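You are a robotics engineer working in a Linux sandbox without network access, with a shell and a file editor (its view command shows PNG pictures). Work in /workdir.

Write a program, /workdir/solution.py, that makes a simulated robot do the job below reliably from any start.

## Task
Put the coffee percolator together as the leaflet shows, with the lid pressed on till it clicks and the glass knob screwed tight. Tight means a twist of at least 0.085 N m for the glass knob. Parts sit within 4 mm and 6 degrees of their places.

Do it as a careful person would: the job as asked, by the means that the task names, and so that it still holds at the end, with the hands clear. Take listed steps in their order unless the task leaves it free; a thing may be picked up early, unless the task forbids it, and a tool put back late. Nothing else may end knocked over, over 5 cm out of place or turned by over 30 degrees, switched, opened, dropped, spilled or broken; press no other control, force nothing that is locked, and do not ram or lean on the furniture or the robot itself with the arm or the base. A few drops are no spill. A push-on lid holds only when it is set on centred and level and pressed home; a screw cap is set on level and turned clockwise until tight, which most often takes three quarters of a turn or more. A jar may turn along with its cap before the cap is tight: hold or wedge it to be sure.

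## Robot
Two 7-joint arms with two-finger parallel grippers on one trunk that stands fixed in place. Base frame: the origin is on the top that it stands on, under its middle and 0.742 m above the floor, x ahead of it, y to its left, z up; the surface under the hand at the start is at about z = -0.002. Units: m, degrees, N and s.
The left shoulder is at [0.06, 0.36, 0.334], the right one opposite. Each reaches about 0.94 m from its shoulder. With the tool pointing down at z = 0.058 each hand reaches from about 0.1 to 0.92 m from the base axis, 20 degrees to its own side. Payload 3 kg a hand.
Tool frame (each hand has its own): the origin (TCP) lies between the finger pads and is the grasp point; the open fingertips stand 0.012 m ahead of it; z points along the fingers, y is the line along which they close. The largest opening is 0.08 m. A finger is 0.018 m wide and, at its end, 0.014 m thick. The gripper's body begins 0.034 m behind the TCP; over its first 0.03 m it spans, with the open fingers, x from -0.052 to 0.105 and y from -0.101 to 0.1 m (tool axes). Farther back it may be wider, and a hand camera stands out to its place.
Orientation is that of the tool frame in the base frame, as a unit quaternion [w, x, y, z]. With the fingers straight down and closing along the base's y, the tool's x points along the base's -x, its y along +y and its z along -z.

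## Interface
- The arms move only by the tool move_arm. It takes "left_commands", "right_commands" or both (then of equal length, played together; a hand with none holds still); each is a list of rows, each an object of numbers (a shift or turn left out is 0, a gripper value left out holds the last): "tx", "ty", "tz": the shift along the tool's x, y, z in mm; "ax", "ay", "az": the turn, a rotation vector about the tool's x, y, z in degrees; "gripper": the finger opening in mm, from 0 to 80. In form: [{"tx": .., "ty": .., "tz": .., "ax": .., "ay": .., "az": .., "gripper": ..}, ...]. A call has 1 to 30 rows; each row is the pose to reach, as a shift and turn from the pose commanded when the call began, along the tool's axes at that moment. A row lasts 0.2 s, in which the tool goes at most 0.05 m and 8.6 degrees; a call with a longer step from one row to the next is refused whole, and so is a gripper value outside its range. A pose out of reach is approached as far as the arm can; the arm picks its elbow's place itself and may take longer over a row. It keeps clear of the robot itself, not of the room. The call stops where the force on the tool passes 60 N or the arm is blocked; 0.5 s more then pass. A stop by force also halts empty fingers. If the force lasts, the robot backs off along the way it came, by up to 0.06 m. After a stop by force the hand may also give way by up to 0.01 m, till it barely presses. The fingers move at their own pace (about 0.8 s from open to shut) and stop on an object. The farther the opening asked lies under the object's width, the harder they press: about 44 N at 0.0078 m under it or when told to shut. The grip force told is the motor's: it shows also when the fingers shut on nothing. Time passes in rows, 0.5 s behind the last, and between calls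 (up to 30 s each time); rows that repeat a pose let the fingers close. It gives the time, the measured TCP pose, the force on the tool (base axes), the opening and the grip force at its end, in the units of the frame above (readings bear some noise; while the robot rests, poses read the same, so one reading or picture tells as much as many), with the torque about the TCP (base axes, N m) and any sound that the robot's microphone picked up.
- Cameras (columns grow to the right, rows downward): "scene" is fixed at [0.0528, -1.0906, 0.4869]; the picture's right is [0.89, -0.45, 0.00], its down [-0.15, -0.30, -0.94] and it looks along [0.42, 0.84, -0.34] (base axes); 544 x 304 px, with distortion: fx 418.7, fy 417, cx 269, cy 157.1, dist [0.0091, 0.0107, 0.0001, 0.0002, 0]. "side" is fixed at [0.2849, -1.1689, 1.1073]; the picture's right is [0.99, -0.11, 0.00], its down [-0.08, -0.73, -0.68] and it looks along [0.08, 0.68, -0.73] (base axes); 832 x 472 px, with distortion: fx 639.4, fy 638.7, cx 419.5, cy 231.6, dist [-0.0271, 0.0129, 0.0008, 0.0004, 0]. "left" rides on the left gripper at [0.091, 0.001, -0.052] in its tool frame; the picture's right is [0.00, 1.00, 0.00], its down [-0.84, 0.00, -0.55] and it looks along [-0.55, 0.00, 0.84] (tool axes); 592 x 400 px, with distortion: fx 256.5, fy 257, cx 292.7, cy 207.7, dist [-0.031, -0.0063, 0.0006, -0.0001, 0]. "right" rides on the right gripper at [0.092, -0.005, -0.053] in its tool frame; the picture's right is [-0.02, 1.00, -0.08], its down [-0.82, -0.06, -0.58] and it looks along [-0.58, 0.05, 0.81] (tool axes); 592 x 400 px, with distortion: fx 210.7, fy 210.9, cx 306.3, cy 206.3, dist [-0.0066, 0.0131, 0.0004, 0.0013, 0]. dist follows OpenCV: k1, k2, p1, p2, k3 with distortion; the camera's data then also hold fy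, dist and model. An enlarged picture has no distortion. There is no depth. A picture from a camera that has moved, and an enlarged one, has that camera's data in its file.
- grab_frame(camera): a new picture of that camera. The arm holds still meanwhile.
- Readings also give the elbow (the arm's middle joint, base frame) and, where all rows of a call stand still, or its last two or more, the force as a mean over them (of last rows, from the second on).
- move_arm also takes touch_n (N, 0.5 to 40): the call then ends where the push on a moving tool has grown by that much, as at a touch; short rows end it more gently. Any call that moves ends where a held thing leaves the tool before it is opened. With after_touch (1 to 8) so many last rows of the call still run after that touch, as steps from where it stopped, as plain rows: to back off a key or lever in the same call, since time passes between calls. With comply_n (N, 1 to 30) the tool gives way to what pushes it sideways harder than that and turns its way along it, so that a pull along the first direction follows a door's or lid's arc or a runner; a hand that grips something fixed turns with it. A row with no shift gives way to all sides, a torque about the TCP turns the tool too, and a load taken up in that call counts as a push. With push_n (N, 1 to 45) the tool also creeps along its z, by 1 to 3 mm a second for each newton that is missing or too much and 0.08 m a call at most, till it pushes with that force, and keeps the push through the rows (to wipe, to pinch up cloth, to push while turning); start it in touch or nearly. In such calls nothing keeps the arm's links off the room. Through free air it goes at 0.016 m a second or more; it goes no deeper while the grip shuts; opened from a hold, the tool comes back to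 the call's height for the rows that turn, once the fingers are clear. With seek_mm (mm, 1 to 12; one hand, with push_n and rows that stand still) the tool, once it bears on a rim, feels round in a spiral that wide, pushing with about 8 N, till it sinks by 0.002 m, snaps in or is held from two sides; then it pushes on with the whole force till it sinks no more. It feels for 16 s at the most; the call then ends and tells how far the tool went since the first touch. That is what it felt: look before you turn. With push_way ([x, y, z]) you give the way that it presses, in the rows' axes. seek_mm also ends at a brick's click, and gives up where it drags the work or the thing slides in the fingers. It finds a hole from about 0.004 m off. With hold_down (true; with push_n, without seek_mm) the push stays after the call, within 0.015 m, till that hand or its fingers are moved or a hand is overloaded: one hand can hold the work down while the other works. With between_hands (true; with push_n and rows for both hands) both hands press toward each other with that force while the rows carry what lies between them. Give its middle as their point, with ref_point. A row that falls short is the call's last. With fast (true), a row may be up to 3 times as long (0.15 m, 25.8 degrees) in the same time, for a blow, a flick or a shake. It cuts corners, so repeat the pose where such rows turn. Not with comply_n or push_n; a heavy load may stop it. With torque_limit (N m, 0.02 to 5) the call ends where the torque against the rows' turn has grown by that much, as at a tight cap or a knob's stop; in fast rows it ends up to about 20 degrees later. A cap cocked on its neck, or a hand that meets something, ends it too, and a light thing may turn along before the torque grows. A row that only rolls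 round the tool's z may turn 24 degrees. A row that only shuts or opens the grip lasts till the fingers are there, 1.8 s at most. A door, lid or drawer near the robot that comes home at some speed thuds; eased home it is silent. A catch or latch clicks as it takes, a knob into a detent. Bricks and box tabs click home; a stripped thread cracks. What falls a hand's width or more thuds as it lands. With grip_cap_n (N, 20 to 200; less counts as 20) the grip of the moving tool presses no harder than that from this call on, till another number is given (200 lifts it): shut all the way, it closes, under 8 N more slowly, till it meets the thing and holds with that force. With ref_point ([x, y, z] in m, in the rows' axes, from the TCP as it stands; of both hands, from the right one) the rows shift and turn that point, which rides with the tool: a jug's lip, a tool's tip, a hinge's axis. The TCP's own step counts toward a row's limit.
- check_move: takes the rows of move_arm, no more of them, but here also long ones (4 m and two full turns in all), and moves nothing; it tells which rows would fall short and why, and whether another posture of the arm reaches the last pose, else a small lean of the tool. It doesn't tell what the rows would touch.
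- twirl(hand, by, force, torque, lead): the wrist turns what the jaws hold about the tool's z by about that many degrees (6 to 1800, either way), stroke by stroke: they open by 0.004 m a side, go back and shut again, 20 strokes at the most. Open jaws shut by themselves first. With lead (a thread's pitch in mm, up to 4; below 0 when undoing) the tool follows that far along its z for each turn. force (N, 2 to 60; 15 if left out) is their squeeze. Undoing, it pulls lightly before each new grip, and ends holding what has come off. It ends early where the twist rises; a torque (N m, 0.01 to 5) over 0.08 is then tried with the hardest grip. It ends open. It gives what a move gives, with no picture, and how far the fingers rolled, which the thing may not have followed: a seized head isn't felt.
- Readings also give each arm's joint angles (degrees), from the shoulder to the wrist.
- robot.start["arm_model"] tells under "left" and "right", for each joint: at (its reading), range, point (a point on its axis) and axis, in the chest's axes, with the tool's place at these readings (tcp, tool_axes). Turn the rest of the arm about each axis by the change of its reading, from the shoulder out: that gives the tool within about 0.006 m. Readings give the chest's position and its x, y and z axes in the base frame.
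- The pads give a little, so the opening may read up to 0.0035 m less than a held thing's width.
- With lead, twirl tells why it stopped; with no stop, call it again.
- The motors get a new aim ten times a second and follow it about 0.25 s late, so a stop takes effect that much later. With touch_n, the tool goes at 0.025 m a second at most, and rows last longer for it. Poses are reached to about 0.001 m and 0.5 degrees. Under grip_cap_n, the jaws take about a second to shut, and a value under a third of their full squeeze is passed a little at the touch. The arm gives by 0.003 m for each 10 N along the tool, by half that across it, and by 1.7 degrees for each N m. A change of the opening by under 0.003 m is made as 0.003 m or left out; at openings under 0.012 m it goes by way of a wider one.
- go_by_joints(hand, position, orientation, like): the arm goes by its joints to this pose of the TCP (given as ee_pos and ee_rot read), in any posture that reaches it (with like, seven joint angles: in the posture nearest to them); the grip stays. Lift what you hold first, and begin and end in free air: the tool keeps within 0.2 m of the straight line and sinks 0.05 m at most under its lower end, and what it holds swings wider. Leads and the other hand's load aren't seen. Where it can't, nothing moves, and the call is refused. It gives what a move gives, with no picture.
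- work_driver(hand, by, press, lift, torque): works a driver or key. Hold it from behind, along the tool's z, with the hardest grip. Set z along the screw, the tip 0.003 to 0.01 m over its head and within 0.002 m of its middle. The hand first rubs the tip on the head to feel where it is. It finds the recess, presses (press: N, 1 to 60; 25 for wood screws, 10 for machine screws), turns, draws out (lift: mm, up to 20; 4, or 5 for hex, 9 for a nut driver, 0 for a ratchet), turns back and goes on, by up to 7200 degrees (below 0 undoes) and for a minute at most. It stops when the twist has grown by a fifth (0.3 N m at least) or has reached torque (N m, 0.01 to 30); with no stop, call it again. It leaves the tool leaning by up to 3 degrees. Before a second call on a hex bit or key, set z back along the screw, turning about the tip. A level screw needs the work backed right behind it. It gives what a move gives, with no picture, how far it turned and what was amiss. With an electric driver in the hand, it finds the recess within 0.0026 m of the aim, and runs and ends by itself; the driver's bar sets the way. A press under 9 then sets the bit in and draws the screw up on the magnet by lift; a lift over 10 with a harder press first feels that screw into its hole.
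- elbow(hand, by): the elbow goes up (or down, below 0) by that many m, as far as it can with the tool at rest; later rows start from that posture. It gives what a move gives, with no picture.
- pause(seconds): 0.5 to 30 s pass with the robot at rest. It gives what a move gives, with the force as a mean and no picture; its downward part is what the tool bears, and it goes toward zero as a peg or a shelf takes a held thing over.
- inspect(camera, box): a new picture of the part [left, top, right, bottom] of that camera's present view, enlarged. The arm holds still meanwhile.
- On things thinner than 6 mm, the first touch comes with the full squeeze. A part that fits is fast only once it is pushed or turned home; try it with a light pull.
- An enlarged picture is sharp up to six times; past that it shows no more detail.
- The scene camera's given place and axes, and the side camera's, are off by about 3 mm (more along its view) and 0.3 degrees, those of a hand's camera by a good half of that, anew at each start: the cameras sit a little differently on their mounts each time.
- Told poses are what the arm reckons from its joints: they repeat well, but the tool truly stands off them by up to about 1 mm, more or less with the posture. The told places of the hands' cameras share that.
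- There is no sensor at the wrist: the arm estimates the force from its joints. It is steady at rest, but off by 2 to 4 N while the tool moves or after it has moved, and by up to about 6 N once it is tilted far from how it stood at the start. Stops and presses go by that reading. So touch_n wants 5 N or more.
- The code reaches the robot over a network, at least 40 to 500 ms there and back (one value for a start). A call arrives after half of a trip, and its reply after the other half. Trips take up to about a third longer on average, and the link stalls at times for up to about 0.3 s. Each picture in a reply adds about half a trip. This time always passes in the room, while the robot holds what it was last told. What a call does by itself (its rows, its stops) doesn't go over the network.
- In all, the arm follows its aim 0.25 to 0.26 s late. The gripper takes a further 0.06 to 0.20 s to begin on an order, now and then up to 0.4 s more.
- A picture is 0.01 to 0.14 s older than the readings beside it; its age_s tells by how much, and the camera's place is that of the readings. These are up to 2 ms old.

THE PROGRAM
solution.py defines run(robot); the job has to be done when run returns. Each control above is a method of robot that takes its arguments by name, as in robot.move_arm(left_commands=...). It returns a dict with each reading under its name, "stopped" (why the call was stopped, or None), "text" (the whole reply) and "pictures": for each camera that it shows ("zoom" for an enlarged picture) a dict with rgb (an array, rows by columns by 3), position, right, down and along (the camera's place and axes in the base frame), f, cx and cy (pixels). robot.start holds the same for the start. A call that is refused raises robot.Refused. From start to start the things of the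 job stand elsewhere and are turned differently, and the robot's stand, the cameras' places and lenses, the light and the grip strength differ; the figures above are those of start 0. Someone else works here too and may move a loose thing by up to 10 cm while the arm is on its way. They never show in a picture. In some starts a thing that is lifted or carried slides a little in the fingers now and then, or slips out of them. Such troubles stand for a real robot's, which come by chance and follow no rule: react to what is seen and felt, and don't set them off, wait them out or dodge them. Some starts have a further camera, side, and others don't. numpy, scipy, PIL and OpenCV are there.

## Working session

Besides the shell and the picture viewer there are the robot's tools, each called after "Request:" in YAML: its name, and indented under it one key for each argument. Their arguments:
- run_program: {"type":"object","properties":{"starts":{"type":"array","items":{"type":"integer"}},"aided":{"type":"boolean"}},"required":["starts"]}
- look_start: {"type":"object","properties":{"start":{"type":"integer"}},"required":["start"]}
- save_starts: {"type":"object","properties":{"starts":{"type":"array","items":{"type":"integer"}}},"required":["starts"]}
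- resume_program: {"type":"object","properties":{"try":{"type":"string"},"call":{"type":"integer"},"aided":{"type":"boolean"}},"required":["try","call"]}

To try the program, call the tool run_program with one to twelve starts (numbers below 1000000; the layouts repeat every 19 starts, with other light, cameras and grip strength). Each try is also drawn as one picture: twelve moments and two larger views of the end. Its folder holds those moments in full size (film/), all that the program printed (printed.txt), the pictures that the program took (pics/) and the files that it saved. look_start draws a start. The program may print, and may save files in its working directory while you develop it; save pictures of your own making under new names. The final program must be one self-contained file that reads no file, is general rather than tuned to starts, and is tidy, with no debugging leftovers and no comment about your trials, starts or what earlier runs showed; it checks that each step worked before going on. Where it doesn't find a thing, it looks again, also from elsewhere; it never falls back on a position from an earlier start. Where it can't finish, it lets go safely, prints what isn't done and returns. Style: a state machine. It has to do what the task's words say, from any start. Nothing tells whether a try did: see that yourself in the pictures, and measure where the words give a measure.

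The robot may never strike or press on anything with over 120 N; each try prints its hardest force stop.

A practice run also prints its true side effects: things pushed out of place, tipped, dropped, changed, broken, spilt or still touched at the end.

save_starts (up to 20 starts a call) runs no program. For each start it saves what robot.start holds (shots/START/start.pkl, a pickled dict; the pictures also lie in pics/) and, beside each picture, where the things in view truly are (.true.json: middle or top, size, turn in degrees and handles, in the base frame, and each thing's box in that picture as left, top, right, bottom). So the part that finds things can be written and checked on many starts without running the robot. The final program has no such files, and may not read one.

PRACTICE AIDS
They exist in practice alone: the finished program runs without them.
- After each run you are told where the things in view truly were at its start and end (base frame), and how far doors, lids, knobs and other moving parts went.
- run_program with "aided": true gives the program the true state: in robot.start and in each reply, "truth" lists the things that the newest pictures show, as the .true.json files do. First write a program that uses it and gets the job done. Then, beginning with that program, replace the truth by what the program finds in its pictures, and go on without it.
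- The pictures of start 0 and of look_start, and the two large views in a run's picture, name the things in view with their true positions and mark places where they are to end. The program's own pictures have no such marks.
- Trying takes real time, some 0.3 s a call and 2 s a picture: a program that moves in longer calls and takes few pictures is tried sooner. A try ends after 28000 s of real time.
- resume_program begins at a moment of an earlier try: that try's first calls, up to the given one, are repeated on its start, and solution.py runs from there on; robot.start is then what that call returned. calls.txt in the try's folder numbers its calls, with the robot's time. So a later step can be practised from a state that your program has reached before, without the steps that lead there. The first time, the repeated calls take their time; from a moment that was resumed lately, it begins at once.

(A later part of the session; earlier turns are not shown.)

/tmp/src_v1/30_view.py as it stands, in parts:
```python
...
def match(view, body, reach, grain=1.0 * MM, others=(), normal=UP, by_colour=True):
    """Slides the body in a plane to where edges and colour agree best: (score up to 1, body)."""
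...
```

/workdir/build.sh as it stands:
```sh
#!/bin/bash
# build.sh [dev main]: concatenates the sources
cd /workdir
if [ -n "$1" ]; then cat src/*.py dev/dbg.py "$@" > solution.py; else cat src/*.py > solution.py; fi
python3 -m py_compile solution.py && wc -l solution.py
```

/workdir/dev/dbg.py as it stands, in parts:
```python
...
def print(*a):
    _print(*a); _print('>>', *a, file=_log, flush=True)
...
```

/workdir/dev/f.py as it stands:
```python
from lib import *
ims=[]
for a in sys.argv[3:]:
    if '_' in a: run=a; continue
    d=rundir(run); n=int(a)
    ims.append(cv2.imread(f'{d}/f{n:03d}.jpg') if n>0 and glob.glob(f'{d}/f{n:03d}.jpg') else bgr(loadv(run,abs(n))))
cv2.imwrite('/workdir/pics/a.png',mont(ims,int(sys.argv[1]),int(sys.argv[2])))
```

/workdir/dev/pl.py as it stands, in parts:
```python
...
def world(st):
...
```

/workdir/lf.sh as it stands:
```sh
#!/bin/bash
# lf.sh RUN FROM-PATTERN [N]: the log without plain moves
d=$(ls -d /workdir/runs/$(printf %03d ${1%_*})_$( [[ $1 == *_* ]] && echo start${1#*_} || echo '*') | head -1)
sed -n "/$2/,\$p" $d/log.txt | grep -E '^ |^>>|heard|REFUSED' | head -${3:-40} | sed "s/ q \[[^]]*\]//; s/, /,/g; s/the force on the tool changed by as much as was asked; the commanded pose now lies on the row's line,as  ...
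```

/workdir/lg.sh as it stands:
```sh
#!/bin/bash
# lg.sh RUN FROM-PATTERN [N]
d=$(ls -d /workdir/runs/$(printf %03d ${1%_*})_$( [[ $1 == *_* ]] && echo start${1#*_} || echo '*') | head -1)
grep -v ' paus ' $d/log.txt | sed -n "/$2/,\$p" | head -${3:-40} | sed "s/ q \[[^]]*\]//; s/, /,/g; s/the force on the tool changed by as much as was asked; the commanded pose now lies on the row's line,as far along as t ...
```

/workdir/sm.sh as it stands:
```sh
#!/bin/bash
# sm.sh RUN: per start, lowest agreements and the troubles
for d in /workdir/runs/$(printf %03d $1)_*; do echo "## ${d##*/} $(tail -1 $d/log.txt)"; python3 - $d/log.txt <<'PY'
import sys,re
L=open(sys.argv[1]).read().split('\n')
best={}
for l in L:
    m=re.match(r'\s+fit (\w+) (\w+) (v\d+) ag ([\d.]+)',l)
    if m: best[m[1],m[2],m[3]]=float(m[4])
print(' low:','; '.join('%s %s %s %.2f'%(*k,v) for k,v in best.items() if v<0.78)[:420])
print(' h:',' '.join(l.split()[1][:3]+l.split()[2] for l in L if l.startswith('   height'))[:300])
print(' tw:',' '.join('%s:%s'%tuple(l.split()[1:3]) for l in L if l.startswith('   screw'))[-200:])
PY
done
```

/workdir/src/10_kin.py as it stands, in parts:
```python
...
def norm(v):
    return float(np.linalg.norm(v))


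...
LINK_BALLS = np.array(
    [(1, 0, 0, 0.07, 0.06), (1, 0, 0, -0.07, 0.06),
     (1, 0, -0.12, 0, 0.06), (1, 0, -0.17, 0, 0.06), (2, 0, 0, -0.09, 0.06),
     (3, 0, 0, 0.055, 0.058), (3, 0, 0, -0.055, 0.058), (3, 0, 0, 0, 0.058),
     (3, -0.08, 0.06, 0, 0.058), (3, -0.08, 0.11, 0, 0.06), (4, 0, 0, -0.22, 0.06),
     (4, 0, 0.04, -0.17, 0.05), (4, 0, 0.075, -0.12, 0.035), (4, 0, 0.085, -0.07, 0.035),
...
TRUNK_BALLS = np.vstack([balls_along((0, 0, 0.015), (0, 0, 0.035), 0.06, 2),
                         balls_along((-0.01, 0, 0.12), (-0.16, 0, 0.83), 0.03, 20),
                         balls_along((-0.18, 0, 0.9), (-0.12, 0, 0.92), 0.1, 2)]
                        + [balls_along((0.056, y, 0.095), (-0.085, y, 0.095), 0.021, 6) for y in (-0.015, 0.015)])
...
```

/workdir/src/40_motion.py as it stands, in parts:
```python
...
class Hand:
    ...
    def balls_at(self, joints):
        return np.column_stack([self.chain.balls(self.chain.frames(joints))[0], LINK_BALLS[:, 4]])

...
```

```bash
cd /workdir; ls runs | tail -3; ls runs/032* | head; df -h . | tail -1; free -g | head -2; W=200 ./lf.sh 32 "== " 60
```

```text
029_start6
030_start6
031_start6
/dev/vda        252G  2.9G   79G   4% /
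               total        used        free      shared  buff/cache   available
Mem:               3           0           3           0           0           3ls: cannot access 'runs/032*': No such file or directory
ls: cannot access '/workdir/runs/032_*': No such file or directory
sed: can't read /log.txt: No such file or directory
```

```bash
cd /workdir && ./build.sh dev/m_job.py && python3 -m pyflakes solution.py 2>&1 | head
```

```text
2113 solution.py
python3.13: No module named pyflakes
```

Request:
run_program:
  starts: [20,25,11,7]
  aided: true

```text
start 20: the program ran to its end; ended at 900 s after 467 calls; force stops 0; side effects: none; picture: runs/033_start20/film.png
truly, at the start (base frame, m): percolator pot middle [0.304, 0.217, 0.058], turned -178.0 degrees; pump stem middle [0.101, 0.533, 0.061], turned -125.0 degrees; brass spring middle [0.369, 0.628, -0.001], turned 169.0 degrees; coffee basket middle [0.139, -0.017, 0.016], turned 70.0 degrees; spreader plate middle [0.595, 0.383, -0.002], turned -155.0 degrees; pot handle middle [0.351, 0.093, 0.04], turned -43.0 degrees; pot lid middle [0.312, 0.536, 0.006], turned 129.0 degrees; glass knob middle [0.467, 0.166, 0.007], turned -70.0 degrees; leaflet middle [0.636, 0.018, 0.126], turned -89.0 degrees
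truly, at the end (base frame, m): percolator pot middle [0.276, 0.206, 0.058], turned 46.0 degrees; brass spring middle [0.286, 0.217, 0.065], turned -16.0 degrees; coffee basket middle [0.287, 0.217, 0.099], turned -81.0 degrees; spreader plate middle [0.287, 0.217, 0.122], turned 33.0 degrees; pot handle middle [0.342, 0.272, 0.066], turned 46.0 degrees; pot lid middle [0.287, 0.217, 0.135], turned -103.0 degrees; glass knob middle [0.287, 0.217, 0.16], turned 89.0 degrees
knob: it has not taken the pot along, so it may be short of its stop
The percolator is put together.

start 25: the program ran to its end; ended at 1882 s after 1018 calls; force stops 1, the hardest at 63 N; side effects: none; picture: runs/033_start25/film.png
truly, at the start (base frame, m): percolator pot middle [0.325, -0.142, 0.062], turned -158.0 degrees; pump stem middle [0.428, 0.178, 0.065], turned -50.0 degrees; brass spring middle [0.119, -0.196, 0.003], turned -22.0 degrees; coffee basket middle [0.309, 0.04, 0.019], turned 62.0 degrees; spreader plate middle [0.439, 0.323, 0.001], turned -30.0 degrees; pot handle middle [0.118, -0.479, 0.014], turned 61.0 degrees; pot lid middle [0.382, -0.33, 0.01], turned 112.0 degrees; glass knob middle [0.354, -0.058, 0.01], turned 137.0 degrees; leaflet middle [0.597, -0.33, 0.135], turned -91.0 degrees; handle block middle [0.25, -0.489, 0.01], turned -125.0 degrees
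truly, at the end (base frame, m): percolator pot middle [0.412, -0.172, 0.062], turned 144.0 degrees; pump stem middle [0.4, -0.164, 0.068], turned -133.0 degrees; brass spring middle [0.4, -0.165, 0.068], turned -69.0 degrees; coffee basket middle [0.4, -0.165, 0.102], turned 10.0 degrees; spreader plate middle [0.401, -0.165, 0.125], turned -110.0 degrees; pot handle middle [0.337, -0.118, 0.07], turned 144.0 degrees; pot lid middle [0.4, -0.163, 0.139], turned 51.0 degrees; glass knob middle [0.4, -0.163, 0.163], turned 130.0 degrees
spring: the left hand did not arrive: out of reach
spreader: it slipped out of the fingers
lid: it slipped out of the fingers
lid: it slipped out of the fingers
knob: the knob is not where it was
knob: the knob is not where it was
knob: there is no way to take it
knob: it is not to be seen there
knob: it is not to be seen there
handle: the handle is not where it was
handle: it is not to be seen there
handle: it is not to be seen there
handle: it is not to be seen there
handle: it is not to be seen there
handle: the right hand did not arrive: stopped in row 1 (right hand): the force on the tool passed its limit at 63 N (the readings are from after the stop); the commanded pose is now the measured one
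handle: it slipped out of the fingers
The percolator is put together.

start 11: the program ran to its end; ended at 583 s after 356 calls; force stops 0; side effects: none; picture: runs/033_start11/film.png
truly, at the start (base frame, m): percolator pot middle [0.268, -0.226, 0.062], turned -69.0 degrees; pump stem middle [0.075, 0.146, 0.065], turned 10.0 degrees; brass spring middle [0.171, -0.109, 0.003], turned -38.0 degrees; coffee basket middle [0.241, 0.004, 0.019], turned 28.0 degrees; spreader plate middle [0.46, 0.193, 0.001], turned 160.0 degrees; pot handle middle [0.363, -0.209, 0.043], turned 73.0 degrees; pot lid middle [0.442, -0.047, 0.01], turned 110.0 degrees; glass knob middle [0.364, -0.359, 0.01], turned -86.0 degrees; leaflet middle [0.489, -0.52, 0.127], turned -96.0 degrees; handle block middle [0.3, -0.505, 0.01], turned -154.0 degrees
truly, at the end (base frame, m): percolator pot middle [0.272, -0.231, 0.062], turned -79.0 degrees; pump stem middle [0.276, -0.246, 0.069], turned 64.0 degrees; coffee basket middle [0.276, -0.247, 0.103], turned 7.0 degrees; spreader plate middle [0.276, -0.247, 0.126], turned 123.0 degrees; pot handle middle [0.29, -0.323, 0.07], turned -79.0 degrees; pot lid middle [0.275, -0.246, 0.14], turned 94.0 degrees; glass knob middle [0.275, -0.246, 0.165], turned 166.0 degrees
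The percolator is put together.

start 7: the program ran to its end; ended at 1091 s after 592 calls; force stops 0; side effects: none; picture: runs/033_start7/film.png
truly, at the start (base frame, m): percolator pot middle [0.289, -0.149, 0.066], turned 124.0 degrees; pump stem middle [0.416, 0.016, 0.069], turned 105.0 degrees; brass spring middle [0.193, 0.25, 0.007], turned -133.0 degrees; coffee basket middle [0.258, -0.006, 0.024], turned 54.0 degrees; spreader plate middle [0.369, 0.17, 0.006], turned 137.0 degrees; pot handle middle [0.485, -0.33, 0.048], turned -134.0 degrees; pot lid middle [0.463, -0.137, 0.014], turned 22.0 degrees; glass knob middle [0.253, -0.384, 0.015], turned 43.0 degrees; leaflet middle [0.714, -0.39, 0.135], turned -90.0 degrees; handle block middle [0.434, -0.488, 0.015], turned -72.0 degrees
truly, at the end (base frame, m): percolator pot middle [0.29, -0.151, 0.066], turned 124.0 degrees; pump stem middle [0.282, -0.138, 0.073], turned 86.0 degrees; brass spring middle [0.281, -0.138, 0.073], turned -86.0 degrees; coffee basket middle [0.282, -0.138, 0.107], turned 38.0 degrees; spreader plate middle [0.283, -0.138, 0.13], turned 85.0 degrees; pot handle middle [0.485, -0.33, 0.048], turned -134.0 degrees; pot lid middle [0.281, -0.138, 0.144], turned 12.0 degrees; glass knob middle [0.253, -0.384, 0.015], turned 43.0 degrees
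knob: the left hand did not arrive: out of reach
knob: the left hand did not arrive: out of reach
knob: the left hand did not arrive: out of reach
knob: the left hand did not arrive: out of reach
knob: the left camera cannot be brought there
knob: the left hand did not arrive: out of reach
knob: the left hand did not arrive: out of reach
knob: the left hand did not arrive: out of reach
knob: the left camera cannot be brought there
knob: the left hand did not arrive: out of reach
knob: the left hand did not arrive: out of reach
knob: the left hand did not arrive: out of reach
knob: the left hand did not arrive: out of reach
Not done: knob, handle not put on.
```

```bash
cd /workdir && ./sm.sh 33; W=330 ./lg.sh 33_7 "== approach knob" 24
```

```text
## 033_start11 seated 7 cpu 48
 low: 
 h: ste4.7 spr110.7 bas85.5 spr127.1 lid133.5 kno164.8 han27.5
 tw: 23:0.01 154:0.01 170:-0.01 300:0.01 429:-0.01 522:0.02 548:-0.02 575:-0.03 602:0.01 630:-0.02 658:0.0 685:0.01 713:-0.02 734:0.0 762:0.08 769:0.25 776:0.16
## 033_start20 seated 7 cpu 76
 low: gauge pot v20 0.77
 h: ste3.4 spr118.2 bas86.7 spr128.5 lid134.3 kno165.6 kno165.5 kno165.7 kno165.2 han29.3
 tw: 32:-0.18 110:-0.02 238:-0.19 367:-0.07 384:-0.05 393:-0.05 411:0.11 418:-0.05 470:-0.09 571:0.1 578:0.14 585:0.21 716:-0.14 846:0.07 856:0.25 862:0.16
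## 033_start25 seated 7 cpu 495
 low: see_held spring v37 0.68; locate lid v69 0.76; locate lid v76 0.69; take knob v83 0.48; take knob v99 0.43; locate knob v126 0.45; take handle v174 0.35; locate handle v179 0.49; locate handle v181 0.16; locate handle v203 0.49; locate handle v225 0.18; locate handle v227 0.05; locate handle v249 0.32; locate handle v251 0.05; locate handle v280 0.64; locate handle v286 0.71; see_pot closed v298 0.75
 h: ste5.2 spr111.5 bas86.2 spr127.7 lid135.2 kno164.1 han28.8
 tw: 40:0.01 173:0.0 224:-0.01 357:-0.01 490:-0.05 571:-0.07 598:-0.01 625:0.06 651:0.06 669:0.13 675:0.16 682:0.23
## 033_start7 seated 5 cpu 147
 low: see_held spring v29 0.68; locate knob v150 0.76
 h: ste3.6 spr118.8 bas84.7 spr127.3 lid133.8
 tw: 
== approach knob call 172
173 move l t 297.9 [0.29,-0.1386,0.3049] F [-2.7,-0.4,-1.7] Mz -0.17 op 0.0496 0.1 
174 go_by_joints left REFUSED it found no way there; nothing moved
175 move l t 300.2 [0.2982,-0.2084,0.2557] F [-0.6,0.7,0.5] Mz -0.17 op 0.0496 0.1 
176 move l t 302.1 [0.294,-0.2764,0.2019] F [0.1,0.5,-0.7] Mz -0.19 op 0.0496 0.0 
177 move l t 305.0 [0.2777,-0.3366,0.1423] F [0.3,-0.2,0.3] Mz -0.18 op 0.0496 0.0 
178 move l t 307.0 [0.2705,-0.3506,0.1236] F [-0.9,0.1,0.5] Mz -0.15 op 0.0496 0.1 ['left hand out of reach,approached as far as the arm can: row 2 (row 2: the arm would meet the other arm; short by 0.008 m and 3.0 degrees)']
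179 move l t 308.1 [0.271,-0.3505,0.1235] F [-1.2,0.0,0.3] Mz -0.13 op 0.0496 0.0 ['left hand out of reach,approached as far as the arm can: row 1 (row 1: the arm would meet the other arm; short by 0.015 m and 6.0 degrees)']
>> knob: the left hand did not arrive: out of reach
== recover knob call 179
180 move l t 309.2 [0.271,-0.3505,0.1234] F [-1.4,-0.1,0.4] Mz -0.13 op 0.0496 0.0 ['left hand out of reach,approached as far as the arm can: row 1 (row 1: the arm would meet the other arm; short by 0.009 m and 0.0 degrees)']
181 move l t 310.5 [0.2709,-0.3505,0.1234] F [-1.4,-0.1,0.6] Mz -0.14 op 0.0796 0.0 
== examine knob call 181
182 go_b l t 313.4 [0.6114,0.1163,0.3521] F [-1.1,1.2,-0.4] Mz -0.21 op 0.0796 0.0 dq1.8 
183 go_b l t 316.1 [0.3252,0.5456,0.6119] F [1.5,-1.0,0.6] Mz -0.12 op 0.0796 0.1 dq1.8 
184 go_b r t 318.8 [0.3171,-0.1184,0.3255] F [0.2,-0.1,2.0] Mz -0.06 op 0.0244 0.1 dq1.0 
 fit see_pot closed v54 ag 1.00 at [ 281.3 -137.9 -0.4] d [-0.2 -0.1 0.5] tilt 0.0 yaw 123.9 s 0.970
187 go_b r t 323.2 [0.2906,-0.3666,0.437] F [0.1,2.0,1.6] Mz 0.06 op 0.0244 0.1 dq0.2 
190 go_b r t 326.6 [0.3229,-0.3282,0.3856] F [0.0,1.0,2.6] Mz -0.02 op 0.0244 0.1 dq0.6 
 search knob v55..56 37 score 0.77 (array([ 253.,-385., 9.]),'tilt 0 yaw 3') cpu 1
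193 go_b r t 331.8 [0.2416,-0.2301,0.3154] F [-0.8,-0.4,1.2] Mz -0.08 op 0.0244 0.1 dq0.4 
196 go_b r t 336.8 [0.3709,-0.4234,0.2949] F [0.6,2.2,2.4] Mz 0.2 op 0.0244 0.0 dq1.2 
 search knob v57..58 37 score 0.69 (array([ 253.,-384., 14.]),'tilt 0 yaw 1') cpu 1
 fit locate knob v58 ag 0.80 at [ 253.4 -384.2 -1.1] d [ 0. 0.1 -0. ] tilt 0.0 yaw 4.8 s 0.960
```

```bash
cd /workdir && grep -E '^==|^>>|search|locate' runs/033_start25/log.txt | sed 's/array//; s/  */ /g' | grep -vE '^== (take|carry|insert|verify|accept|press)' | cut -c1-130
```

```text
== begin stem call 0
== survey stem call 2
 search pot v2..18 8 score 0.63 (([ 311., -150., 61.]), 'tilt 0 yaw -88') cpu 4
 search lid v2..18 1 score 0.80 (([ 382., -332., -2.]), 'tilt 0 yaw -3') cpu 1
 search basket v2..18 1 score 0.66 (([309., 41., 15.]), 'tilt 0 yaw -3') cpu 2
 search spreader v2..18 1 score 0.75 (([438., 324., -5.]), 'tilt 0 yaw -3') cpu 1
 search stem v2..18 1 score 0.68 (([428., 178., -4.]), 'tilt 0 yaw -2') cpu 1
 search knob v2..18 1 score 0.84 (([354., -60., 2.]), 'tilt 0 yaw 0') cpu 2
 search block v2..18 12 score 0.64 (([ 250., -491., 11.]), 'tilt 0 yaw 54') cpu 2
 search handle v2..18 24 score 0.51 (([243., 576., 42.]), 'tilt 0 yaw -44') cpu 9
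 search spring v2..18 1 score 0.53 (([ 119., -197., 2.]), 'tilt 0 yaw 1') cpu 1
== approach stem call 38
== approach spring call 64
>> spring: the left hand did not arrive: out of reach
== recover spring call 78
== set_down spring call 79
== examine spring call 88
 search spring v31..32 37 score 0.49 (([500., 50., 5.]), 'tilt 0 yaw 0') cpu 1
 search spring v33..34 37 score 0.78 (([500., 50., 1.]), 'tilt 0 yaw 2') cpu 1
 fit locate spring v34 ag 0.98 at [500.3 50.1 -6. ] d [0. 0.1 1.3] tilt 0.0 yaw 1.5 s 0.920
 locate spring (([500., 50., 2.]), 0) true ([0.499, 0.05, 0.003], 7.0, 0)
== approach spring call 106
== approach basket call 132
== approach spreader call 158
>> spreader: it slipped out of the fingers
== recover spreader call 168
== examine spreader call 171
 search spreader v52..53 1 score 0.77 (([440., 324., -4.]), 'tilt 0 yaw -2') cpu 0
 search spreader v54..55 1 score 0.76 (([440., 324., -5.]), 'tilt 0 yaw -4') cpu 0
 fit locate spreader v55 ag 0.94 at [440.3 323.7 -6.4] d [-0. 0. -0.1] tilt 0.0 yaw -5.9 s 0.968
 locate spreader (([440., 324., -5.]), 0) true ([0.439, 0.323, 0.001], -30.0, 0)
== approach spreader call 188
== approach lid call 214
>> lid: it slipped out of the fingers
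== recover lid call 224
== examine lid call 226
 search lid v66..67 1 score 0.62 (([ 390., -338., -1.]), 'tilt 0 yaw 0') cpu 0
 search lid v68..69 1 score 0.79 (([ 391., -338., -1.]), 'tilt 0 yaw -1') cpu 0
 fit locate lid v69 ag 0.76 at [ 390.3 -338. -4.8] d [-0.2 0. 0. ] tilt 0.0 yaw -0.6 s 0.963
 locate lid (([ 390., -338., -1.]), 0) true ([0.391, -0.336, 0.01], 109.0, 0)
== approach lid call 244
>> lid: it slipped out of the fingers
== recover lid call 257
== examine lid call 259
 search lid v73..74 1 score 0.61 (([ 388., -337., -2.]), 'tilt 0 yaw -1') cpu 0
 search lid v75..76 1 score 0.80 (([ 388., -336., -2.]), 'tilt 0 yaw 1') cpu 0
 fit locate lid v76 ag 0.69 at [ 388.4 -336.4 -4.8] d [-0.1 0.1 0.2] tilt 0.0 yaw 1.5 s 0.962
 locate lid (([ 388., -336., -1.]), 0) true ([0.389, -0.335, 0.01], 111.0, 0)
== approach lid call 277
== approach knob call 306
>> knob: the knob is not where it was
== recover knob call 311
== examine knob call 313
 search knob v85..86 37 score 0.81 (([355., -61., 8.]), 'tilt 0 yaw 2') cpu 1
 search knob v87..88 37 score 0.81 (([355., -60., 9.]), 'tilt 0 yaw -0') cpu 1
 fit locate knob v88 ag 0.92 at [354.6 -60.1 -5.6] d [0. 0. 0.] tilt 0.0 yaw -0.3 s 0.965
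 locate knob (([355., -60., 9.]), 0) true ([0.354, -0.058, 0.01], 137.0, 0)
== approach knob call 330
== screw knob call 352
== examine knob call 354
 search knob v95..96 37 score 0.24 (([ 510., -125., 11.]), 'tilt 90 yaw 112') cpu 0
 search knob v95..96 56 score 0.79 (([ 310., -149., 158.]), 'tilt 22 yaw -169') cpu 2
 fit locate knob v98 ag 0.80 at [ 314.3 -151.4 145.8] d [-0.6 0. 0.9] tilt 3.4 yaw -156.4 s 0.939
 locate knob (([ 310., -148., 159.]), 23) true ([0.31, -0.147, 0.169], 139.0, 0)
== approach knob call 371
>> knob: the knob is not where it was
== recover knob call 377
== survey knob call 379
 search pot v100..115 8 score 0.58 (([ 310., -149., 60.]), 'tilt 0 yaw -91') cpu 3
 search knob v100..115 37 score 0.32 (([ 274., -475., 12.]), 'tilt 90 yaw -126') cpu 4
 search block v100..115 12 score 0.70 (([ 250., -491., 11.]), 'tilt 0 yaw 55') cpu 1
 search handle v100..115 24 score 0.50 (([ 67., -723., 42.]), 'tilt 0 yaw 29') cpu 6
== examine knob call 410
 search knob v118..119 37 score 0.00 None cpu 0
 search knob v118..119 84 score 0.54 (([ 273., -486., 9.]), 'tilt 24 yaw 174') cpu 3
 fit locate knob v121 ag 0.80 at [ 268.2 -488. -3.8] d [-3.4 3.2 0.2] tilt 4.8 yaw -161.5 s 0.965
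 locate knob (([ 269., -481., 9.]), 27) true ([0.31, -0.147, 0.169], 139.0, 0)
== approach knob call 424
>> knob: there is no way to take it
== recover knob call 424
== examine knob call 426
 search knob v123..124 37 score 0.17 (([ 190., -825., 11.]), 'tilt 90 yaw 133') cpu 1
 search knob v123..124 84 score 0.44 (([ 248., -511., 23.]), 'tilt 35 yaw 179') cpu 3
 fit locate knob v126 ag 0.45 at [ 254.6 -518.4 11.5] d [ 1.6 -0.6 0.6] tilt 9.1 yaw -152.5 s 0.966
 locate knob None true ([0.31, -0.147, 0.169], 139.0, 0)
>> knob: it is not to be seen there
== survey knob call 442
 search pot v127..142 8 score 0.65 (([ 310., -149., 61.]), 'tilt 0 yaw -90') cpu 3
 search knob v127..142 37 score 0.46 (([615., 602., 11.]), 'tilt 90 yaw 133') cpu 3
 search block v127..142 12 score 0.65 (([ 250., -491., 11.]), 'tilt 0 yaw 54') cpu 1
 search handle v127..142 24 score 0.35 (([ 145., -443., 42.]), 'tilt 0 yaw 60') cpu 6
== examine knob call 473
 search knob v145..146 37 score 0.21 (([636., 619., 10.]), 'tilt 90 yaw 135') cpu 1
 search knob v145..146 84 score 0.17 (([638., 616., 21.]), 'tilt 45 yaw 142') cpu 2
 locate knob None true ([0.31, -0.147, 0.169], 139.0, 0)
>> knob: it is not to be seen there
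== survey knob call 483
 search pot v147..162 8 score 0.61 (([ 310., -148., 60.]), 'tilt 0 yaw -89') cpu 3
 search knob v147..162 37 score 0.25 (([ 247., -467., 11.]), 'tilt 90 yaw 54') cpu 4
 search block v147..162 12 score 0.67 (([ 250., -490., 12.]), 'tilt 0 yaw 54') cpu 1
 search handle v147..162 24 score 0.43 (([ 91., -728., 43.]), 'tilt 0 yaw -3') cpu 7
== examine knob call 513
 search knob v165..166 37 score 0.00 (([ 517., -206., 11.]), 'tilt 90 yaw 90') cpu 0
 search knob v165..166 56 score 0.79 (([ 311., -149., 162.]), 'tilt 1 yaw -160') cpu 3
 fit locate knob v168 ag 0.99 at [ 310.5 -147.9 149.2] d [-0.7 0.9 1.2] tilt 3.0 yaw -159.3 s 0.966
 locate knob (([ 311., -148., 164.]), 2) true ([0.31, -0.147, 0.169], 139.0, 0)
== approach knob call 527
== screw knob call 538
== approach handle call 638
>> handle: the handle is not where it was
== recover handle call 644
== examine handle call 646
 search handle v176..177 168 score 0.56 (([ 121., -474., 26.]), 'tilt 61 yaw -120') cpu 7
 search handle v178..179 168 score 0.51 (([ 121., -474., 26.]), 'tilt 61 yaw -119') cpu 5
 fit locate handle v179 ag 0.49 at [ 142.6 -436.5 3.7] d [0.4 0.1 1. ] tilt 0.0 yaw 60.7 s 0.961
 search handle v176..177 84 score 0.30 (([ 130., -402., 46.]), 'tilt 6 yaw 128') cpu 4
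 fit locate handle v181 ag 0.16 at [ 130. -405.4 -5.7] d [ 3.4 0.1 -3.8] tilt 4.0 yaw 134.6 s 0.963
 locate handle None true ([0.118, -0.479, 0.014], 61.0, 61)
>> handle: it is not to be seen there
== survey handle call 667
 search pot v182..197 8 score 0.60 (([ 310., -150., 59.]), 'tilt 0 yaw 47') cpu 3
 search block v182..197 12 score 0.68 (([ 250., -491., 11.]), 'tilt 0 yaw 54') cpu 1
 search handle v182..197 168 score 0.57 (([ 121., -474., 27.]), 'tilt 61 yaw -119') cpu 34
== examine handle call 698
 search handle v200..201 168 score 0.55 (([ 123., -470., 27.]), 'tilt 61 yaw -120') cpu 8
 search handle v202..203 168 score 0.53 (([ 121., -473., 27.]), 'tilt 61 yaw -119') cpu 5
 fit locate handle v203 ag 0.49 at [ 141.8 -436.3 4. ] d [ 0.1 -0.1 0.9] tilt 0.0 yaw 60.8 s 0.960
 search handle v200..201 84 score 0.24 (([ 128., -465., 39.]), 'tilt 52 yaw -173') cpu 5
 locate handle None true ([0.118, -0.479, 0.014], 61.0, 61)
>> handle: it is not to be seen there
== survey handle call 713
 search pot v204..219 8 score 0.61 (([ 310., -152., 60.]), 'tilt 0 yaw 88') cpu 3
 search block v204..219 12 score 0.66 (([ 250., -491., 11.]), 'tilt 0 yaw 54') cpu 1
 search handle v204..219 168 score 0.50 (([273., 564., 43.]), 'tilt 0 yaw -42') cpu 35
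== examine handle call 744
 search handle v222..223 168 score 0.31 (([188., 600., 43.]), 'tilt 0 yaw -28') cpu 7
 search handle v224..225 168 score 0.24 (([178., 578., 25.]), 'tilt 61 yaw 140') cpu 6
 fit locate handle v225 ag 0.18 at [209.7 551.8 0.6] d [-0.7 0.6 -1.3] tilt 0.0 yaw -39.9 s 0.963
 search handle v222..223 84 score 0.32 (([ 90., 447., 12.]), 'tilt 44 yaw 65') cpu 4
 fit locate handle v227 ag 0.05 at [ 58.4 455.2 -19.9] d [0.9 0.1 3.2] tilt 1.5 yaw 124.1 s 0.966
 locate handle None true ([0.118, -0.479, 0.014], 61.0, 61)
>> handle: it is not to be seen there
== survey handle call 766
 search pot v228..243 8 score 0.61 (([ 311., -152., 61.]), 'tilt 0 yaw 88') cpu 3
 search block v228..243 12 score 0.71 (([ 250., -491., 11.]), 'tilt 0 yaw 55') cpu 1
 search handle v228..243 168 score 0.46 (([536., 560., 26.]), 'tilt 61 yaw -179') cpu 38
== examine handle call 796
 search handle v246..247 168 score 0.49 (([292., 559., 43.]), 'tilt 0 yaw -25') cpu 7
 search handle v248..249 168 score 0.47 (([259., 604., 43.]), 'tilt 0 yaw -21') cpu 7
 fit locate handle v249 ag 0.32 at [259.7 603.9 -8.1] d [ 0.3 -0.2 -2. ] tilt 0.0 yaw -21.0 s 0.966
 search handle v246..247 84 score 0.44 (([282., 568., 50.]), 'tilt 41 yaw 169') cpu 4
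 fit locate handle v251 ag 0.05 at [256.6 586.8 14.1] d [ 0.2 -0.8 0.3] tilt 3.7 yaw 141.0 s 0.964
 locate handle None true ([0.118, -0.479, 0.014], 61.0, 61)
>> handle: it is not to be seen there
== survey handle call 818
 search pot v252..267 8 score 0.64 (([ 311., -152., 61.]), 'tilt 0 yaw -94') cpu 3
 search block v252..267 12 score 0.68 (([ 250., -491., 12.]), 'tilt 0 yaw 54') cpu 1
 search handle v252..267 168 score 0.58 (([ 121., -474., 25.]), 'tilt 61 yaw -121') cpu 35
== examine handle call 848
 search handle v270..271 168 score 0.53 (([ 120., -473., 28.]), 'tilt 61 yaw -122') cpu 8
 search handle v272..273 168 score 0.67 (([ 120., -475., 26.]), 'tilt 61 yaw -119') cpu 8
 fit locate handle v273 ag 0.90 at [ 141.4 -437.1 3.7] d [0.2 0.4 1.1] tilt 0.0 yaw 60.9 s 0.958
 locate handle (([ 121., -474., 27.]), 61) true ([0.118, -0.479, 0.014], 61.0, 61)
== approach handle call 863
>> handle: the right hand did not arrive: stopped in row 1 (right hand): the force on the tool passed its limit at 63 N (the readi
== recover handle call 897
== set_down handle call 898
>> handle: it slipped out of the fingers
== recover handle call 899
== examine handle call 902
 search handle v277..278 168 score 0.28 (([ 209., -142., 42.]), 'tilt 0 yaw 33') cpu 9
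 search handle v279..280 168 score 0.54 (([ 202., -147., 4.]), 'tilt 90 yaw -11') cpu 7
 fit locate handle v280 ag 0.64 at [ 161.7 -174.1 4. ] d [-0.2 0.4 0.2] tilt 0.3 yaw -56.2 s 0.960
 locate handle (([ 202., -147., 4.]), 90) true ([0.192, -0.133, 0.004], -56.0, 90)
== approach handle call 919
== shift_pot handle call 924
== examine handle call 931
 search handle v283..284 168 score 0.56 (([ 208., -144., 26.]), 'tilt 61 yaw -148') cpu 8
 search handle v285..286 168 score 0.60 (([ 201., -147., 5.]), 'tilt 90 yaw -11') cpu 6
 fit locate handle v286 ag 0.71 at [ 160.4 -173.6 5.4] d [-0.3 0.8 0.6] tilt 0.5 yaw -56.2 s 0.959
 locate handle (([ 201., -147., 5.]), 90) true ([0.192, -0.133, 0.004], -56.0, 90)
== approach handle call 948
== set_down handle call 961
== examine handle call 971
 search handle v291..292 168 score 0.57 (([351., -3., 43.]), 'tilt 0 yaw 119') cpu 7
 search handle v293..294 168 score 0.70 (([350., -2., 44.]), 'tilt 0 yaw 120') cpu 5
 fit locate handle v294 ag 0.82 at [350.5 -2.1 -4.8] d [ 0.1 -0. 0.2] tilt 0.0 yaw 119.9 s 0.961
 locate handle (([350., -2., 44.]), 0) true ([0.357, -0.013, 0.043], 120.0, 0)
== approach handle call 988
== finish None call 1016
>> The percolator is put together.
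```

```bash
cd /workdir && W=250 ./lg.sh 33_25 "== approach handle call 863" 60 | grep -v ' check ' | head -26; W=250 ./lg.sh 33_25 "== approach spring call 64" 22 | tail -12; cd dev; python3 f.py 3 330 33_25 83 99 174 179 249 275
```

```text
== approach handle call 863
864 move l t 1558.3 [0.3261,0.5449,0.6119] F [1.0,2.9,3.5] Mz 0.04 op 0.0332 0.0 
865 go_b r t 1561.4 [0.3248,-0.5459,0.6123] F [-1.1,0.0,-1.4] Mz -0.09 op 0.0796 0.0 dq1.7 
866 move r t 1562.8 [0.3247,-0.5461,0.6122] F [-0.7,-0.2,-0.7] Mz -0.2 op 0.0332 0.0 
867 move r t 1565.8 [0.3247,-0.5461,0.6122] F [-0.7,-0.4,-0.6] Mz -0.2 op 0.0332 0.0 
868 go_b r t 1568.3 [0.2219,-0.575,0.2205] F [1.1,-2.5,2.2] Mz 0.03 op 0.0332 0.0 dq0.2 
869 go_b r t 1570.8 [0.0779,-0.5511,0.2194] F [0.1,-0.1,-0.8] Mz -0.03 op 0.0332 0.1 dq2.6 
870 go_b r t 1572.6 [0.0781,-0.5516,0.0691] F [-0.3,-0.5,0.0] Mz -0.1 op 0.0332 0.0 dq3.4 
== take handle call 871
 fit take handle v274 ag 0.88 at [ 142.3 -435.5 3.3] d [ 0.3 0.5 -0.4] tilt 0.2 yaw 60.7 s 0.962
873 move r t 1575.7 [0.0869,-0.5336,0.0517] F [0.8,-2.8,-0.3] Mz 0.03 op 0.0332 0.0 
874 move r t 1577.8 [0.0986,-0.5135,0.0287] F [0.0,-1.9,1.0] Mz 0.02 op 0.0332 0.0 {'touch_n': 9} 
 fit take handle v275 ag 0.86 at [ 142.2 -435.8 3.8] d [-0.2 -0.3 0.5] tilt 0.0 yaw 60.7 s 0.960
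 fit take handle v275 ag 0.86 at [ 141.9 -436.2 4.5] d [ 0.2 0.5 -1.4] tilt 0.0 yaw 60.7 s 0.956
 fit take handle v275 ag 0.86 at [ 142.6 -434.9 2.3] d [-0.3 -0.6 1.7] tilt 0.0 yaw 60.7 s 0.968
876 move r t 1579.5 [0.0997,-0.5113,0.0266] F [-1.1,-1.0,1.5] Mz -0.02 op 0.0332 0.2 {'touch_n': 9} 
877 move r t 1581.7 [0.0997,-0.5113,0.0266] F [-1.0,-1.1,1.9] Mz -0.02 op 0.0174 25.7 {'grip_cap_n': 30} 
878 move r t 1583.5 [0.0998,-0.511,0.0962] F [0.6,-2.5,-3.2] Mz 0.0 op 0.0174 25.1 
== carry handle call 878
879 go_by_joints right REFUSED it found no way there; nothing moved
880 move r t 1586.9 [0.0989,-0.5392,0.2157] F [-0.5,-0.4,-2.7] Mz -0.14 op 0.0174 24.5 
881 move r t 1589.4 [0.0988,-0.517,0.3503] F [-0.4,-21.6,-7.6] Mz -0.43 op 0.0189 27.8 ['the right upper arm leant on something,up to 43 N','hardest press of base,trunk or arm so far: 42 N']
882 move r t 1590.9 [0.1014,-0.5123,0.3525] F [9.6,-26.0,-0.8] Mz -0.62 op 0.0195 25.7 ['the right upper arm leant on something,up to 24 N','hardest press of base,trunk or arm so far: 42 N']
883 go_by_joints right REFUSED it found no way there; nothing moved
884 move r t 1593.7 [0.1254,-0.5113,0.2769] F [1.6,-9.2,1.9] Mz -0.15 op 0.0174 25.4 ['the right upper arm leant on something,up to 33 N','hardest press of base,trunk or arm so far: 42 N']
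885 move r t 1594.7 [0.128,-0.5149,0.2783] F [-0.9,-0.7,-0.5] Mz -0.32 op 0.0174 25.7 ['the right upper arm leant on something,up to 6 N','hardest press of base,trunk or arm so far: 42 N']
 fit take spring v28 ag 0.98 at [ 119.3 -196.1 -6.3] d [-1.5 -0.2 3.6] tilt 0.0 yaw 0.6 s 0.935
73 move l t 120.8 [0.1191,-0.1962,0.0097] F [0.5,1.0,2.0] Mz 0.09 op 0.0275 0.1 {'touch_n': 9} 
74 move l t 122.8 [0.1191,-0.1962,0.0097] F [0.5,0.9,2.0] Mz 0.09 op 0.0126 24.7 {'grip_cap_n': 30} 
75 move l t 124.6 [0.1188,-0.1962,0.08] F [0.5,1.4,1.1] Mz -0.02 op 0.0126 24.8 
== carry spring call 75
76 go_by_joints left REFUSED it found no way there; nothing moved
77 move l t 127.0 [0.118,-0.196,0.1984] F [2.2,0.0,1.3] Mz -0.05 op 0.0126 25.2 ['left hand out of reach,approached as far as the arm can: row 6 (row 6: the arm would meet the other arm; short by 0.022 m and 0.0 degrees)']
78 move l t 128.0 [0.1181,-0.1961,0.1983] F [2.2,0.0,1.3] Mz -0.05 op 0.0126 25.3 ['left hand out of reach,approached as far as the arm can: row 1 (row 1: the arm would meet the other arm; short by 0.022 m and 0.0 degrees)']
>> spring: the left hand did not arrive: out of reach
== recover spring call 78
79 move l t 128.9 [0.1181,-0.1961,0.1983] F [2.1,-0.1,1.2] Mz -0.06 op 0.0126 25.2 ['left hand out of reach,approached as far as the arm can: row 1 (row 1: the arm would meet the other arm; short by 0.007 m and 0.0 degrees)']
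== set_down spring call 79
```

View /workdir/pics/a.png

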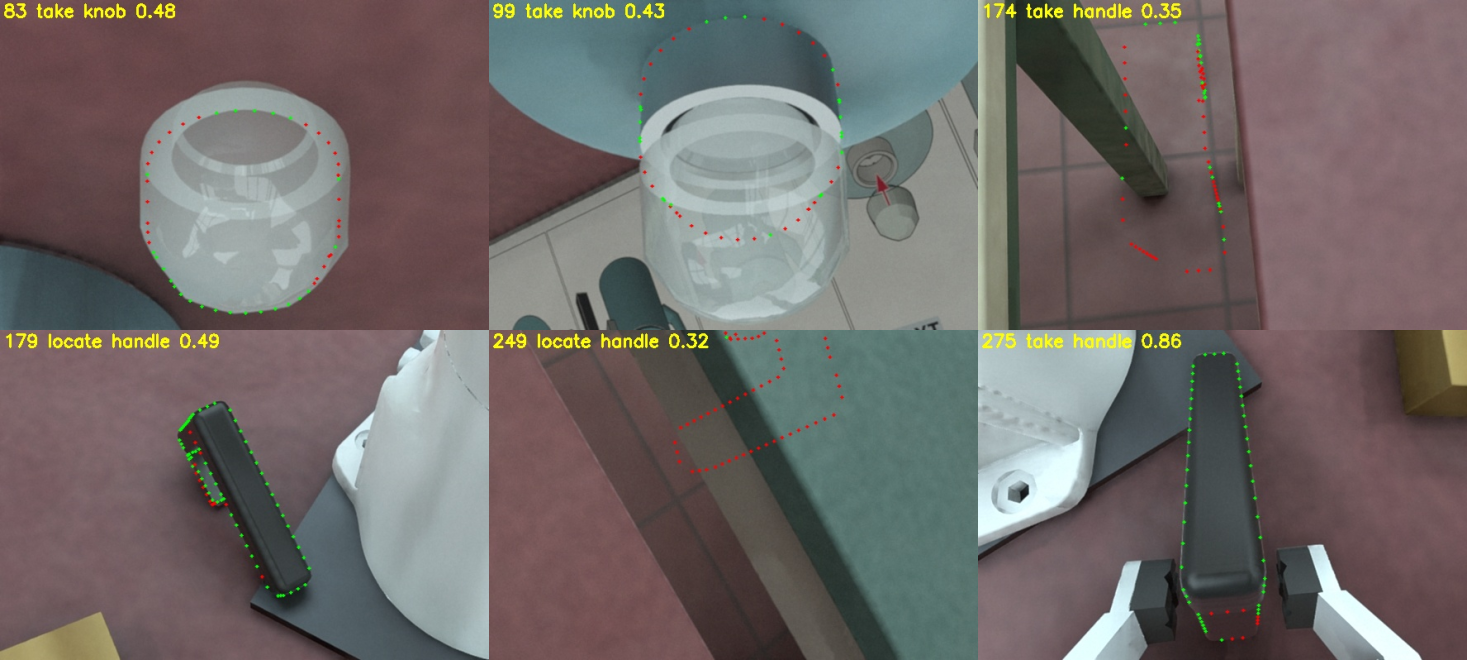

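```bash
cd /workdir && W=200 ./lg.sh 33_25 "^885 " 16 | tail -15 | cut -c1-190; cd dev; cat > g.py <<'E'
from pl import *
import ast
room,P=world(6); room.things={}
seen=set()
for f in sorted(glob.glob('/workdir/runs/0[23]*/log.txt')):
    for l in open(f):
        m=re.match(r'(\d+) move (\w) t \S+ (\[.*?\]) .* op (\S+) .* q (\[.*?\]).*would meet ([^;]*);',l)
        if not m: continue
        q=np.array(ast.literal_eval(m[5]),float); q+=0.5*np.sign(q); p=np.array(ast.literal_eval(m[3]))
        key=(m[2],tuple((p*50).round()))
        if key in seen: continue
        seen.add(key)
        h=P.hands[m[2]=='r']; B=h.balls_at(q); 
        O=np.vstack([h.other.resting_balls,h.other.chain.pedestal]) if 'other' in m[6] else np.vstack([h.chain.pedestal,TRUNK_BALLS])
        D=np.linalg.norm(B[:,None,:3]-O[:,:3],axis=-1)-B[:,3:]-O[:,3]; D[:5]=1
        i,j=np.unravel_index(D.argmin(),D.shape)
        print(f.split('/')[3],m[1],m[2],p,m[6],'gap %.0f'%(D.min()*1000),i,j-(len(LINK_BALLS) if j>=len(LINK_BALLS) else 0),'ped'*int(j>=len(LINK_BALLS)),B[i,:3].round(3))
E
python3 g.py
```

```text
886 move r t 1596.3 [0.1766,-0.4869,0.2242] F [-0.4,-2.4,1.7] Mz -0.13 op 0.0174 25.8 ['hardest press of base,trunk or arm so far: 42 N']
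887 move r t 1597.9 [0.2382,-0.4287,0.2081] F [0.3,-2.5,2.4] Mz -0.06 op 0.0174 25.5 ['hardest press of base,trunk or arm so far: 42 N']
888 move r t 1599.5 [0.294,-0.3574,0.2372] F [-0.9,-0.8,1.3] Mz -0.36 op 0.0174 24.9 ['hardest press of base,trunk or arm so far: 42 N']
889 go_by_joints right REFUSED it found no way there; nothing moved
890 move r t 1601.3 [0.3015,-0.2781,0.2409] F [-0.7,-3.9,2.8] Mz -0.5 op 0.0174 24.9 ['hardest press of base,trunk or arm so far: 42 N']
891 move r t 1602.9 [0.3059,-0.2066,0.2996] F [-0.5,-3.2,2.0] Mz -0.45 op 0.0174 25.4 ['hardest press of base,trunk or arm so far: 42 N']
892 move r t 1604.6 [0.2903,-0.1521,0.3684] F [-0.5,-0.8,2.3] Mz -0.41 op 0.0174 25.5 ['hardest press of base,trunk or arm so far: 42 N']
893 move r t 1606.2 [0.2638,-0.1035,0.3964] F [0.8,-1.2,-0.2] Mz -0.22 op 0.0174 25.2 ['hardest press of base,trunk or arm so far: 42 N']
894 move r t 1608.6 [0.2647,-0.07,0.3497] F [0.8,-1.1,-0.6] Mz -0.14 op 0.0174 25.1 ['hardest press of base,trunk or arm so far: 42 N']
895 go_by_joints right REFUSED it found no way there; nothing moved
896 move r t 1611.8 [0.3117,-0.1476,0.1938] F [3.2,-6.0,31.7] Mz -0.14 op 0.0166 25.0 ['hardest press of base,trunk or arm so far: 42 N']
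897 move r t 1613.1 [0.3111,-0.1473,0.1927] F [0.0,-2.2,5.2] Mz -0.18 op 0.0166 25.3 ['hardest press of base,trunk or arm so far: 42 N','stops so far: 1,the hardest at 63 N','stopped in row 
>> handle: the right hand did not arrive: stopped in row 1 (right hand): the force on the tool passed its limit at 63 N (the readings are from after the stop); the commanded pose is now the 
== recover handle call 897
898 move r t 1616.0 [0.3103,-0.1454,0.263] F [-1.4,-2.0,-1.8] Mz -0.28 op 0.0166 25.0 ['hardest press of base,trunk or arm so far: 42 N','stops so far: 1,the hardest at 63 N']
026_start5 598 l [ 0.2996 -0.112   0.1426] the other arm gap 12 18 0  [ 0.132 -0.185  0.31 ]
028_start6 409 r [ 0.128  -0.4636  0.0872] the robot's body gap 46 30 9  [ 0.032 -0.488  0.1  ]
028_start6 548 r [ 0.1505 -0.4537  0.0778] the robot's body gap 69 39 4  [ 0.18  -0.458  0.177]
030_start6 474 l [ 0.2257 -0.2052  0.259 ] the other arm gap 17 39 0  [ 0.13  -0.215  0.293]
033_start25 77 l [ 0.118  -0.196   0.1984] the other arm gap 4 20 0  [ 0.171 -0.254  0.307]
033_start7 178 l [ 0.2705 -0.3506  0.1236] the other arm gap 67 16 0  [ 0.276 -0.323  0.339]
033_start7 204 l [ 0.2784 -0.3667  0.0974] the other arm gap 68 16 0  [ 0.275 -0.328  0.309]
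033_start7 231 l [ 0.2796 -0.3707  0.0957] the other arm gap 82 18 0  [ 0.283 -0.368  0.337]
033_start7 409 l [ 0.2622 -0.3784  0.224 ] the other arm gap 66 41 0  [ 0.222 -0.372  0.283]
```

```bash
cd /workdir && awk '$1+0<=179' runs/033_start7/log.txt | grep -E '^[0-9]+ (go_b|move) r' | tail -2 | cut -c1-200; grep -E '^(17[3-9]|20[0-5]|22[6-9]|23[01]|40[5-9]) ' runs/033_start7/log.txt | sed 's/ F .* q / /' | cut -c1-130; grep -c REFUSED runs/033_*/log.txt runs/028_*/log.txt;  grep -c go_b runs/033_*/log.txt
```

```text
90 go_b r t 167.3 [0.2769, -0.0929, 0.2987] F [-1.9, 0.0, -1.6] Mz -0.06 op 0.0244 0.0 q [44, -29, 19, 152, -22, 67, -78]  dq0.2  
94 go_b r t 173.9 [0.3249, -0.5462, 0.6122] F [-0.5, -0.3, -0.3] Mz -0.03 op 0.0244 0.0 q [-33, -35, -1, 110, 0, 104, -34]  dq1.7  
173 move l t 297.9 [0.29, -0.1386, 0.3049] [53, 13, 7, 103, 13, 83, 17]   
174 go_by_joints left REFUSED it found no way there; nothing moved
175 move l t 300.2 [0.2982, -0.2084, 0.2557] [57, 25, 8, 93, 7, 77, -10]   
176 move l t 302.1 [0.294, -0.2764, 0.2019] [58, 37, 12, 82, -2, 71, -38]   
177 move l t 305.0 [0.2777, -0.3366, 0.1423] [38, 63, 55, 70, -46, 75, -50]   
178 move l t 307.0 [0.2705, -0.3506, 0.1236] [34, 84, 83, 66, -79, 88, -54]   ['left hand out of reach, approached as far as the a
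179 move l t 308.1 [0.271, -0.3505, 0.1235] [33, 84, 83, 66, -79, 88, -53]   ['left hand out of reach, approached as far as the ar
200 move l t 346.3 [0.3251, 0.5455, 0.6119] [-33, -35, -1, 110, 0, 105, -34]   
201 go_b l t 348.8 [0.6471, 0.1384, 0.4357] [15, 12, 8, 86, -8, 81, -48]  dq1.2  
202 go_by_joints left REFUSED it found no way there; nothing moved
203 move l t 353.2 [0.5454, -0.1808, 0.2719] [35, 37, 19, 74, -17, 71, -52]   
204 move l t 358.8 [0.2784, -0.3667, 0.0974] [37, 80, 72, 64, -73, 78, -43]   ['left hand out of reach, approached as far as the a
205 move l t 359.8 [0.2786, -0.3665, 0.0973] [36, 80, 72, 64, -74, 78, -43]   ['left hand out of reach, approached as far as the a
226 move l t 398.3 [0.3253, 0.5454, 0.612] [-33, -35, -1, 110, 0, 105, -34]   
227 go_b l t 400.8 [0.6475, 0.1383, 0.4362] [14, 12, 9, 86, -8, 81, -80]  dq1.9  
228 go_by_joints left REFUSED it found no way there; nothing moved
229 move l t 404.2 [0.6043, -0.0799, 0.3305] [26, 29, 18, 78, -15, 74, -93]   
230 move l t 407.4 [0.4653, -0.2687, 0.21] [41, 47, 25, 70, -23, 68, -107]   
231 move l t 411.7 [0.2796, -0.3707, 0.0957] [38, 79, 68, 62, -70, 77, -108]   ['left hand out of reach, approached as far as the 
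405 go_b l t 729.5 [0.6126, 0.1244, 0.4677] [5, 11, 25, 84, -20, 91, -68]  dq3.1  
406 go_by_joints left REFUSED it found no way there; nothing moved
407 move l t 732.9 [0.5648, -0.083, 0.3913] [22, 26, 30, 76, -25, 86, -80]   
408 move l t 736.6 [0.4374, -0.2632, 0.3081] [37, 41, 36, 67, -30, 81, -92]   
409 move l t 740.7 [0.2622, -0.3784, 0.224] [40, 74, 80, 58, -72, 90, -94]   ['left hand out of reach, approached as far as the ar
runs/033_start11/log.txt:0
runs/033_start20/log.txt:1
runs/033_start25/log.txt:5
runs/033_start7/log.txt:11
runs/028_start10/log.txt:1
runs/028_start12/log.txt:1
runs/028_start16/log.txt:0
runs/028_start6/log.txt:0
runs/033_start11/log.txt:46
runs/033_start20/log.txt:80
runs/033_start25/log.txt:255
runs/033_start7/log.txt:164
```

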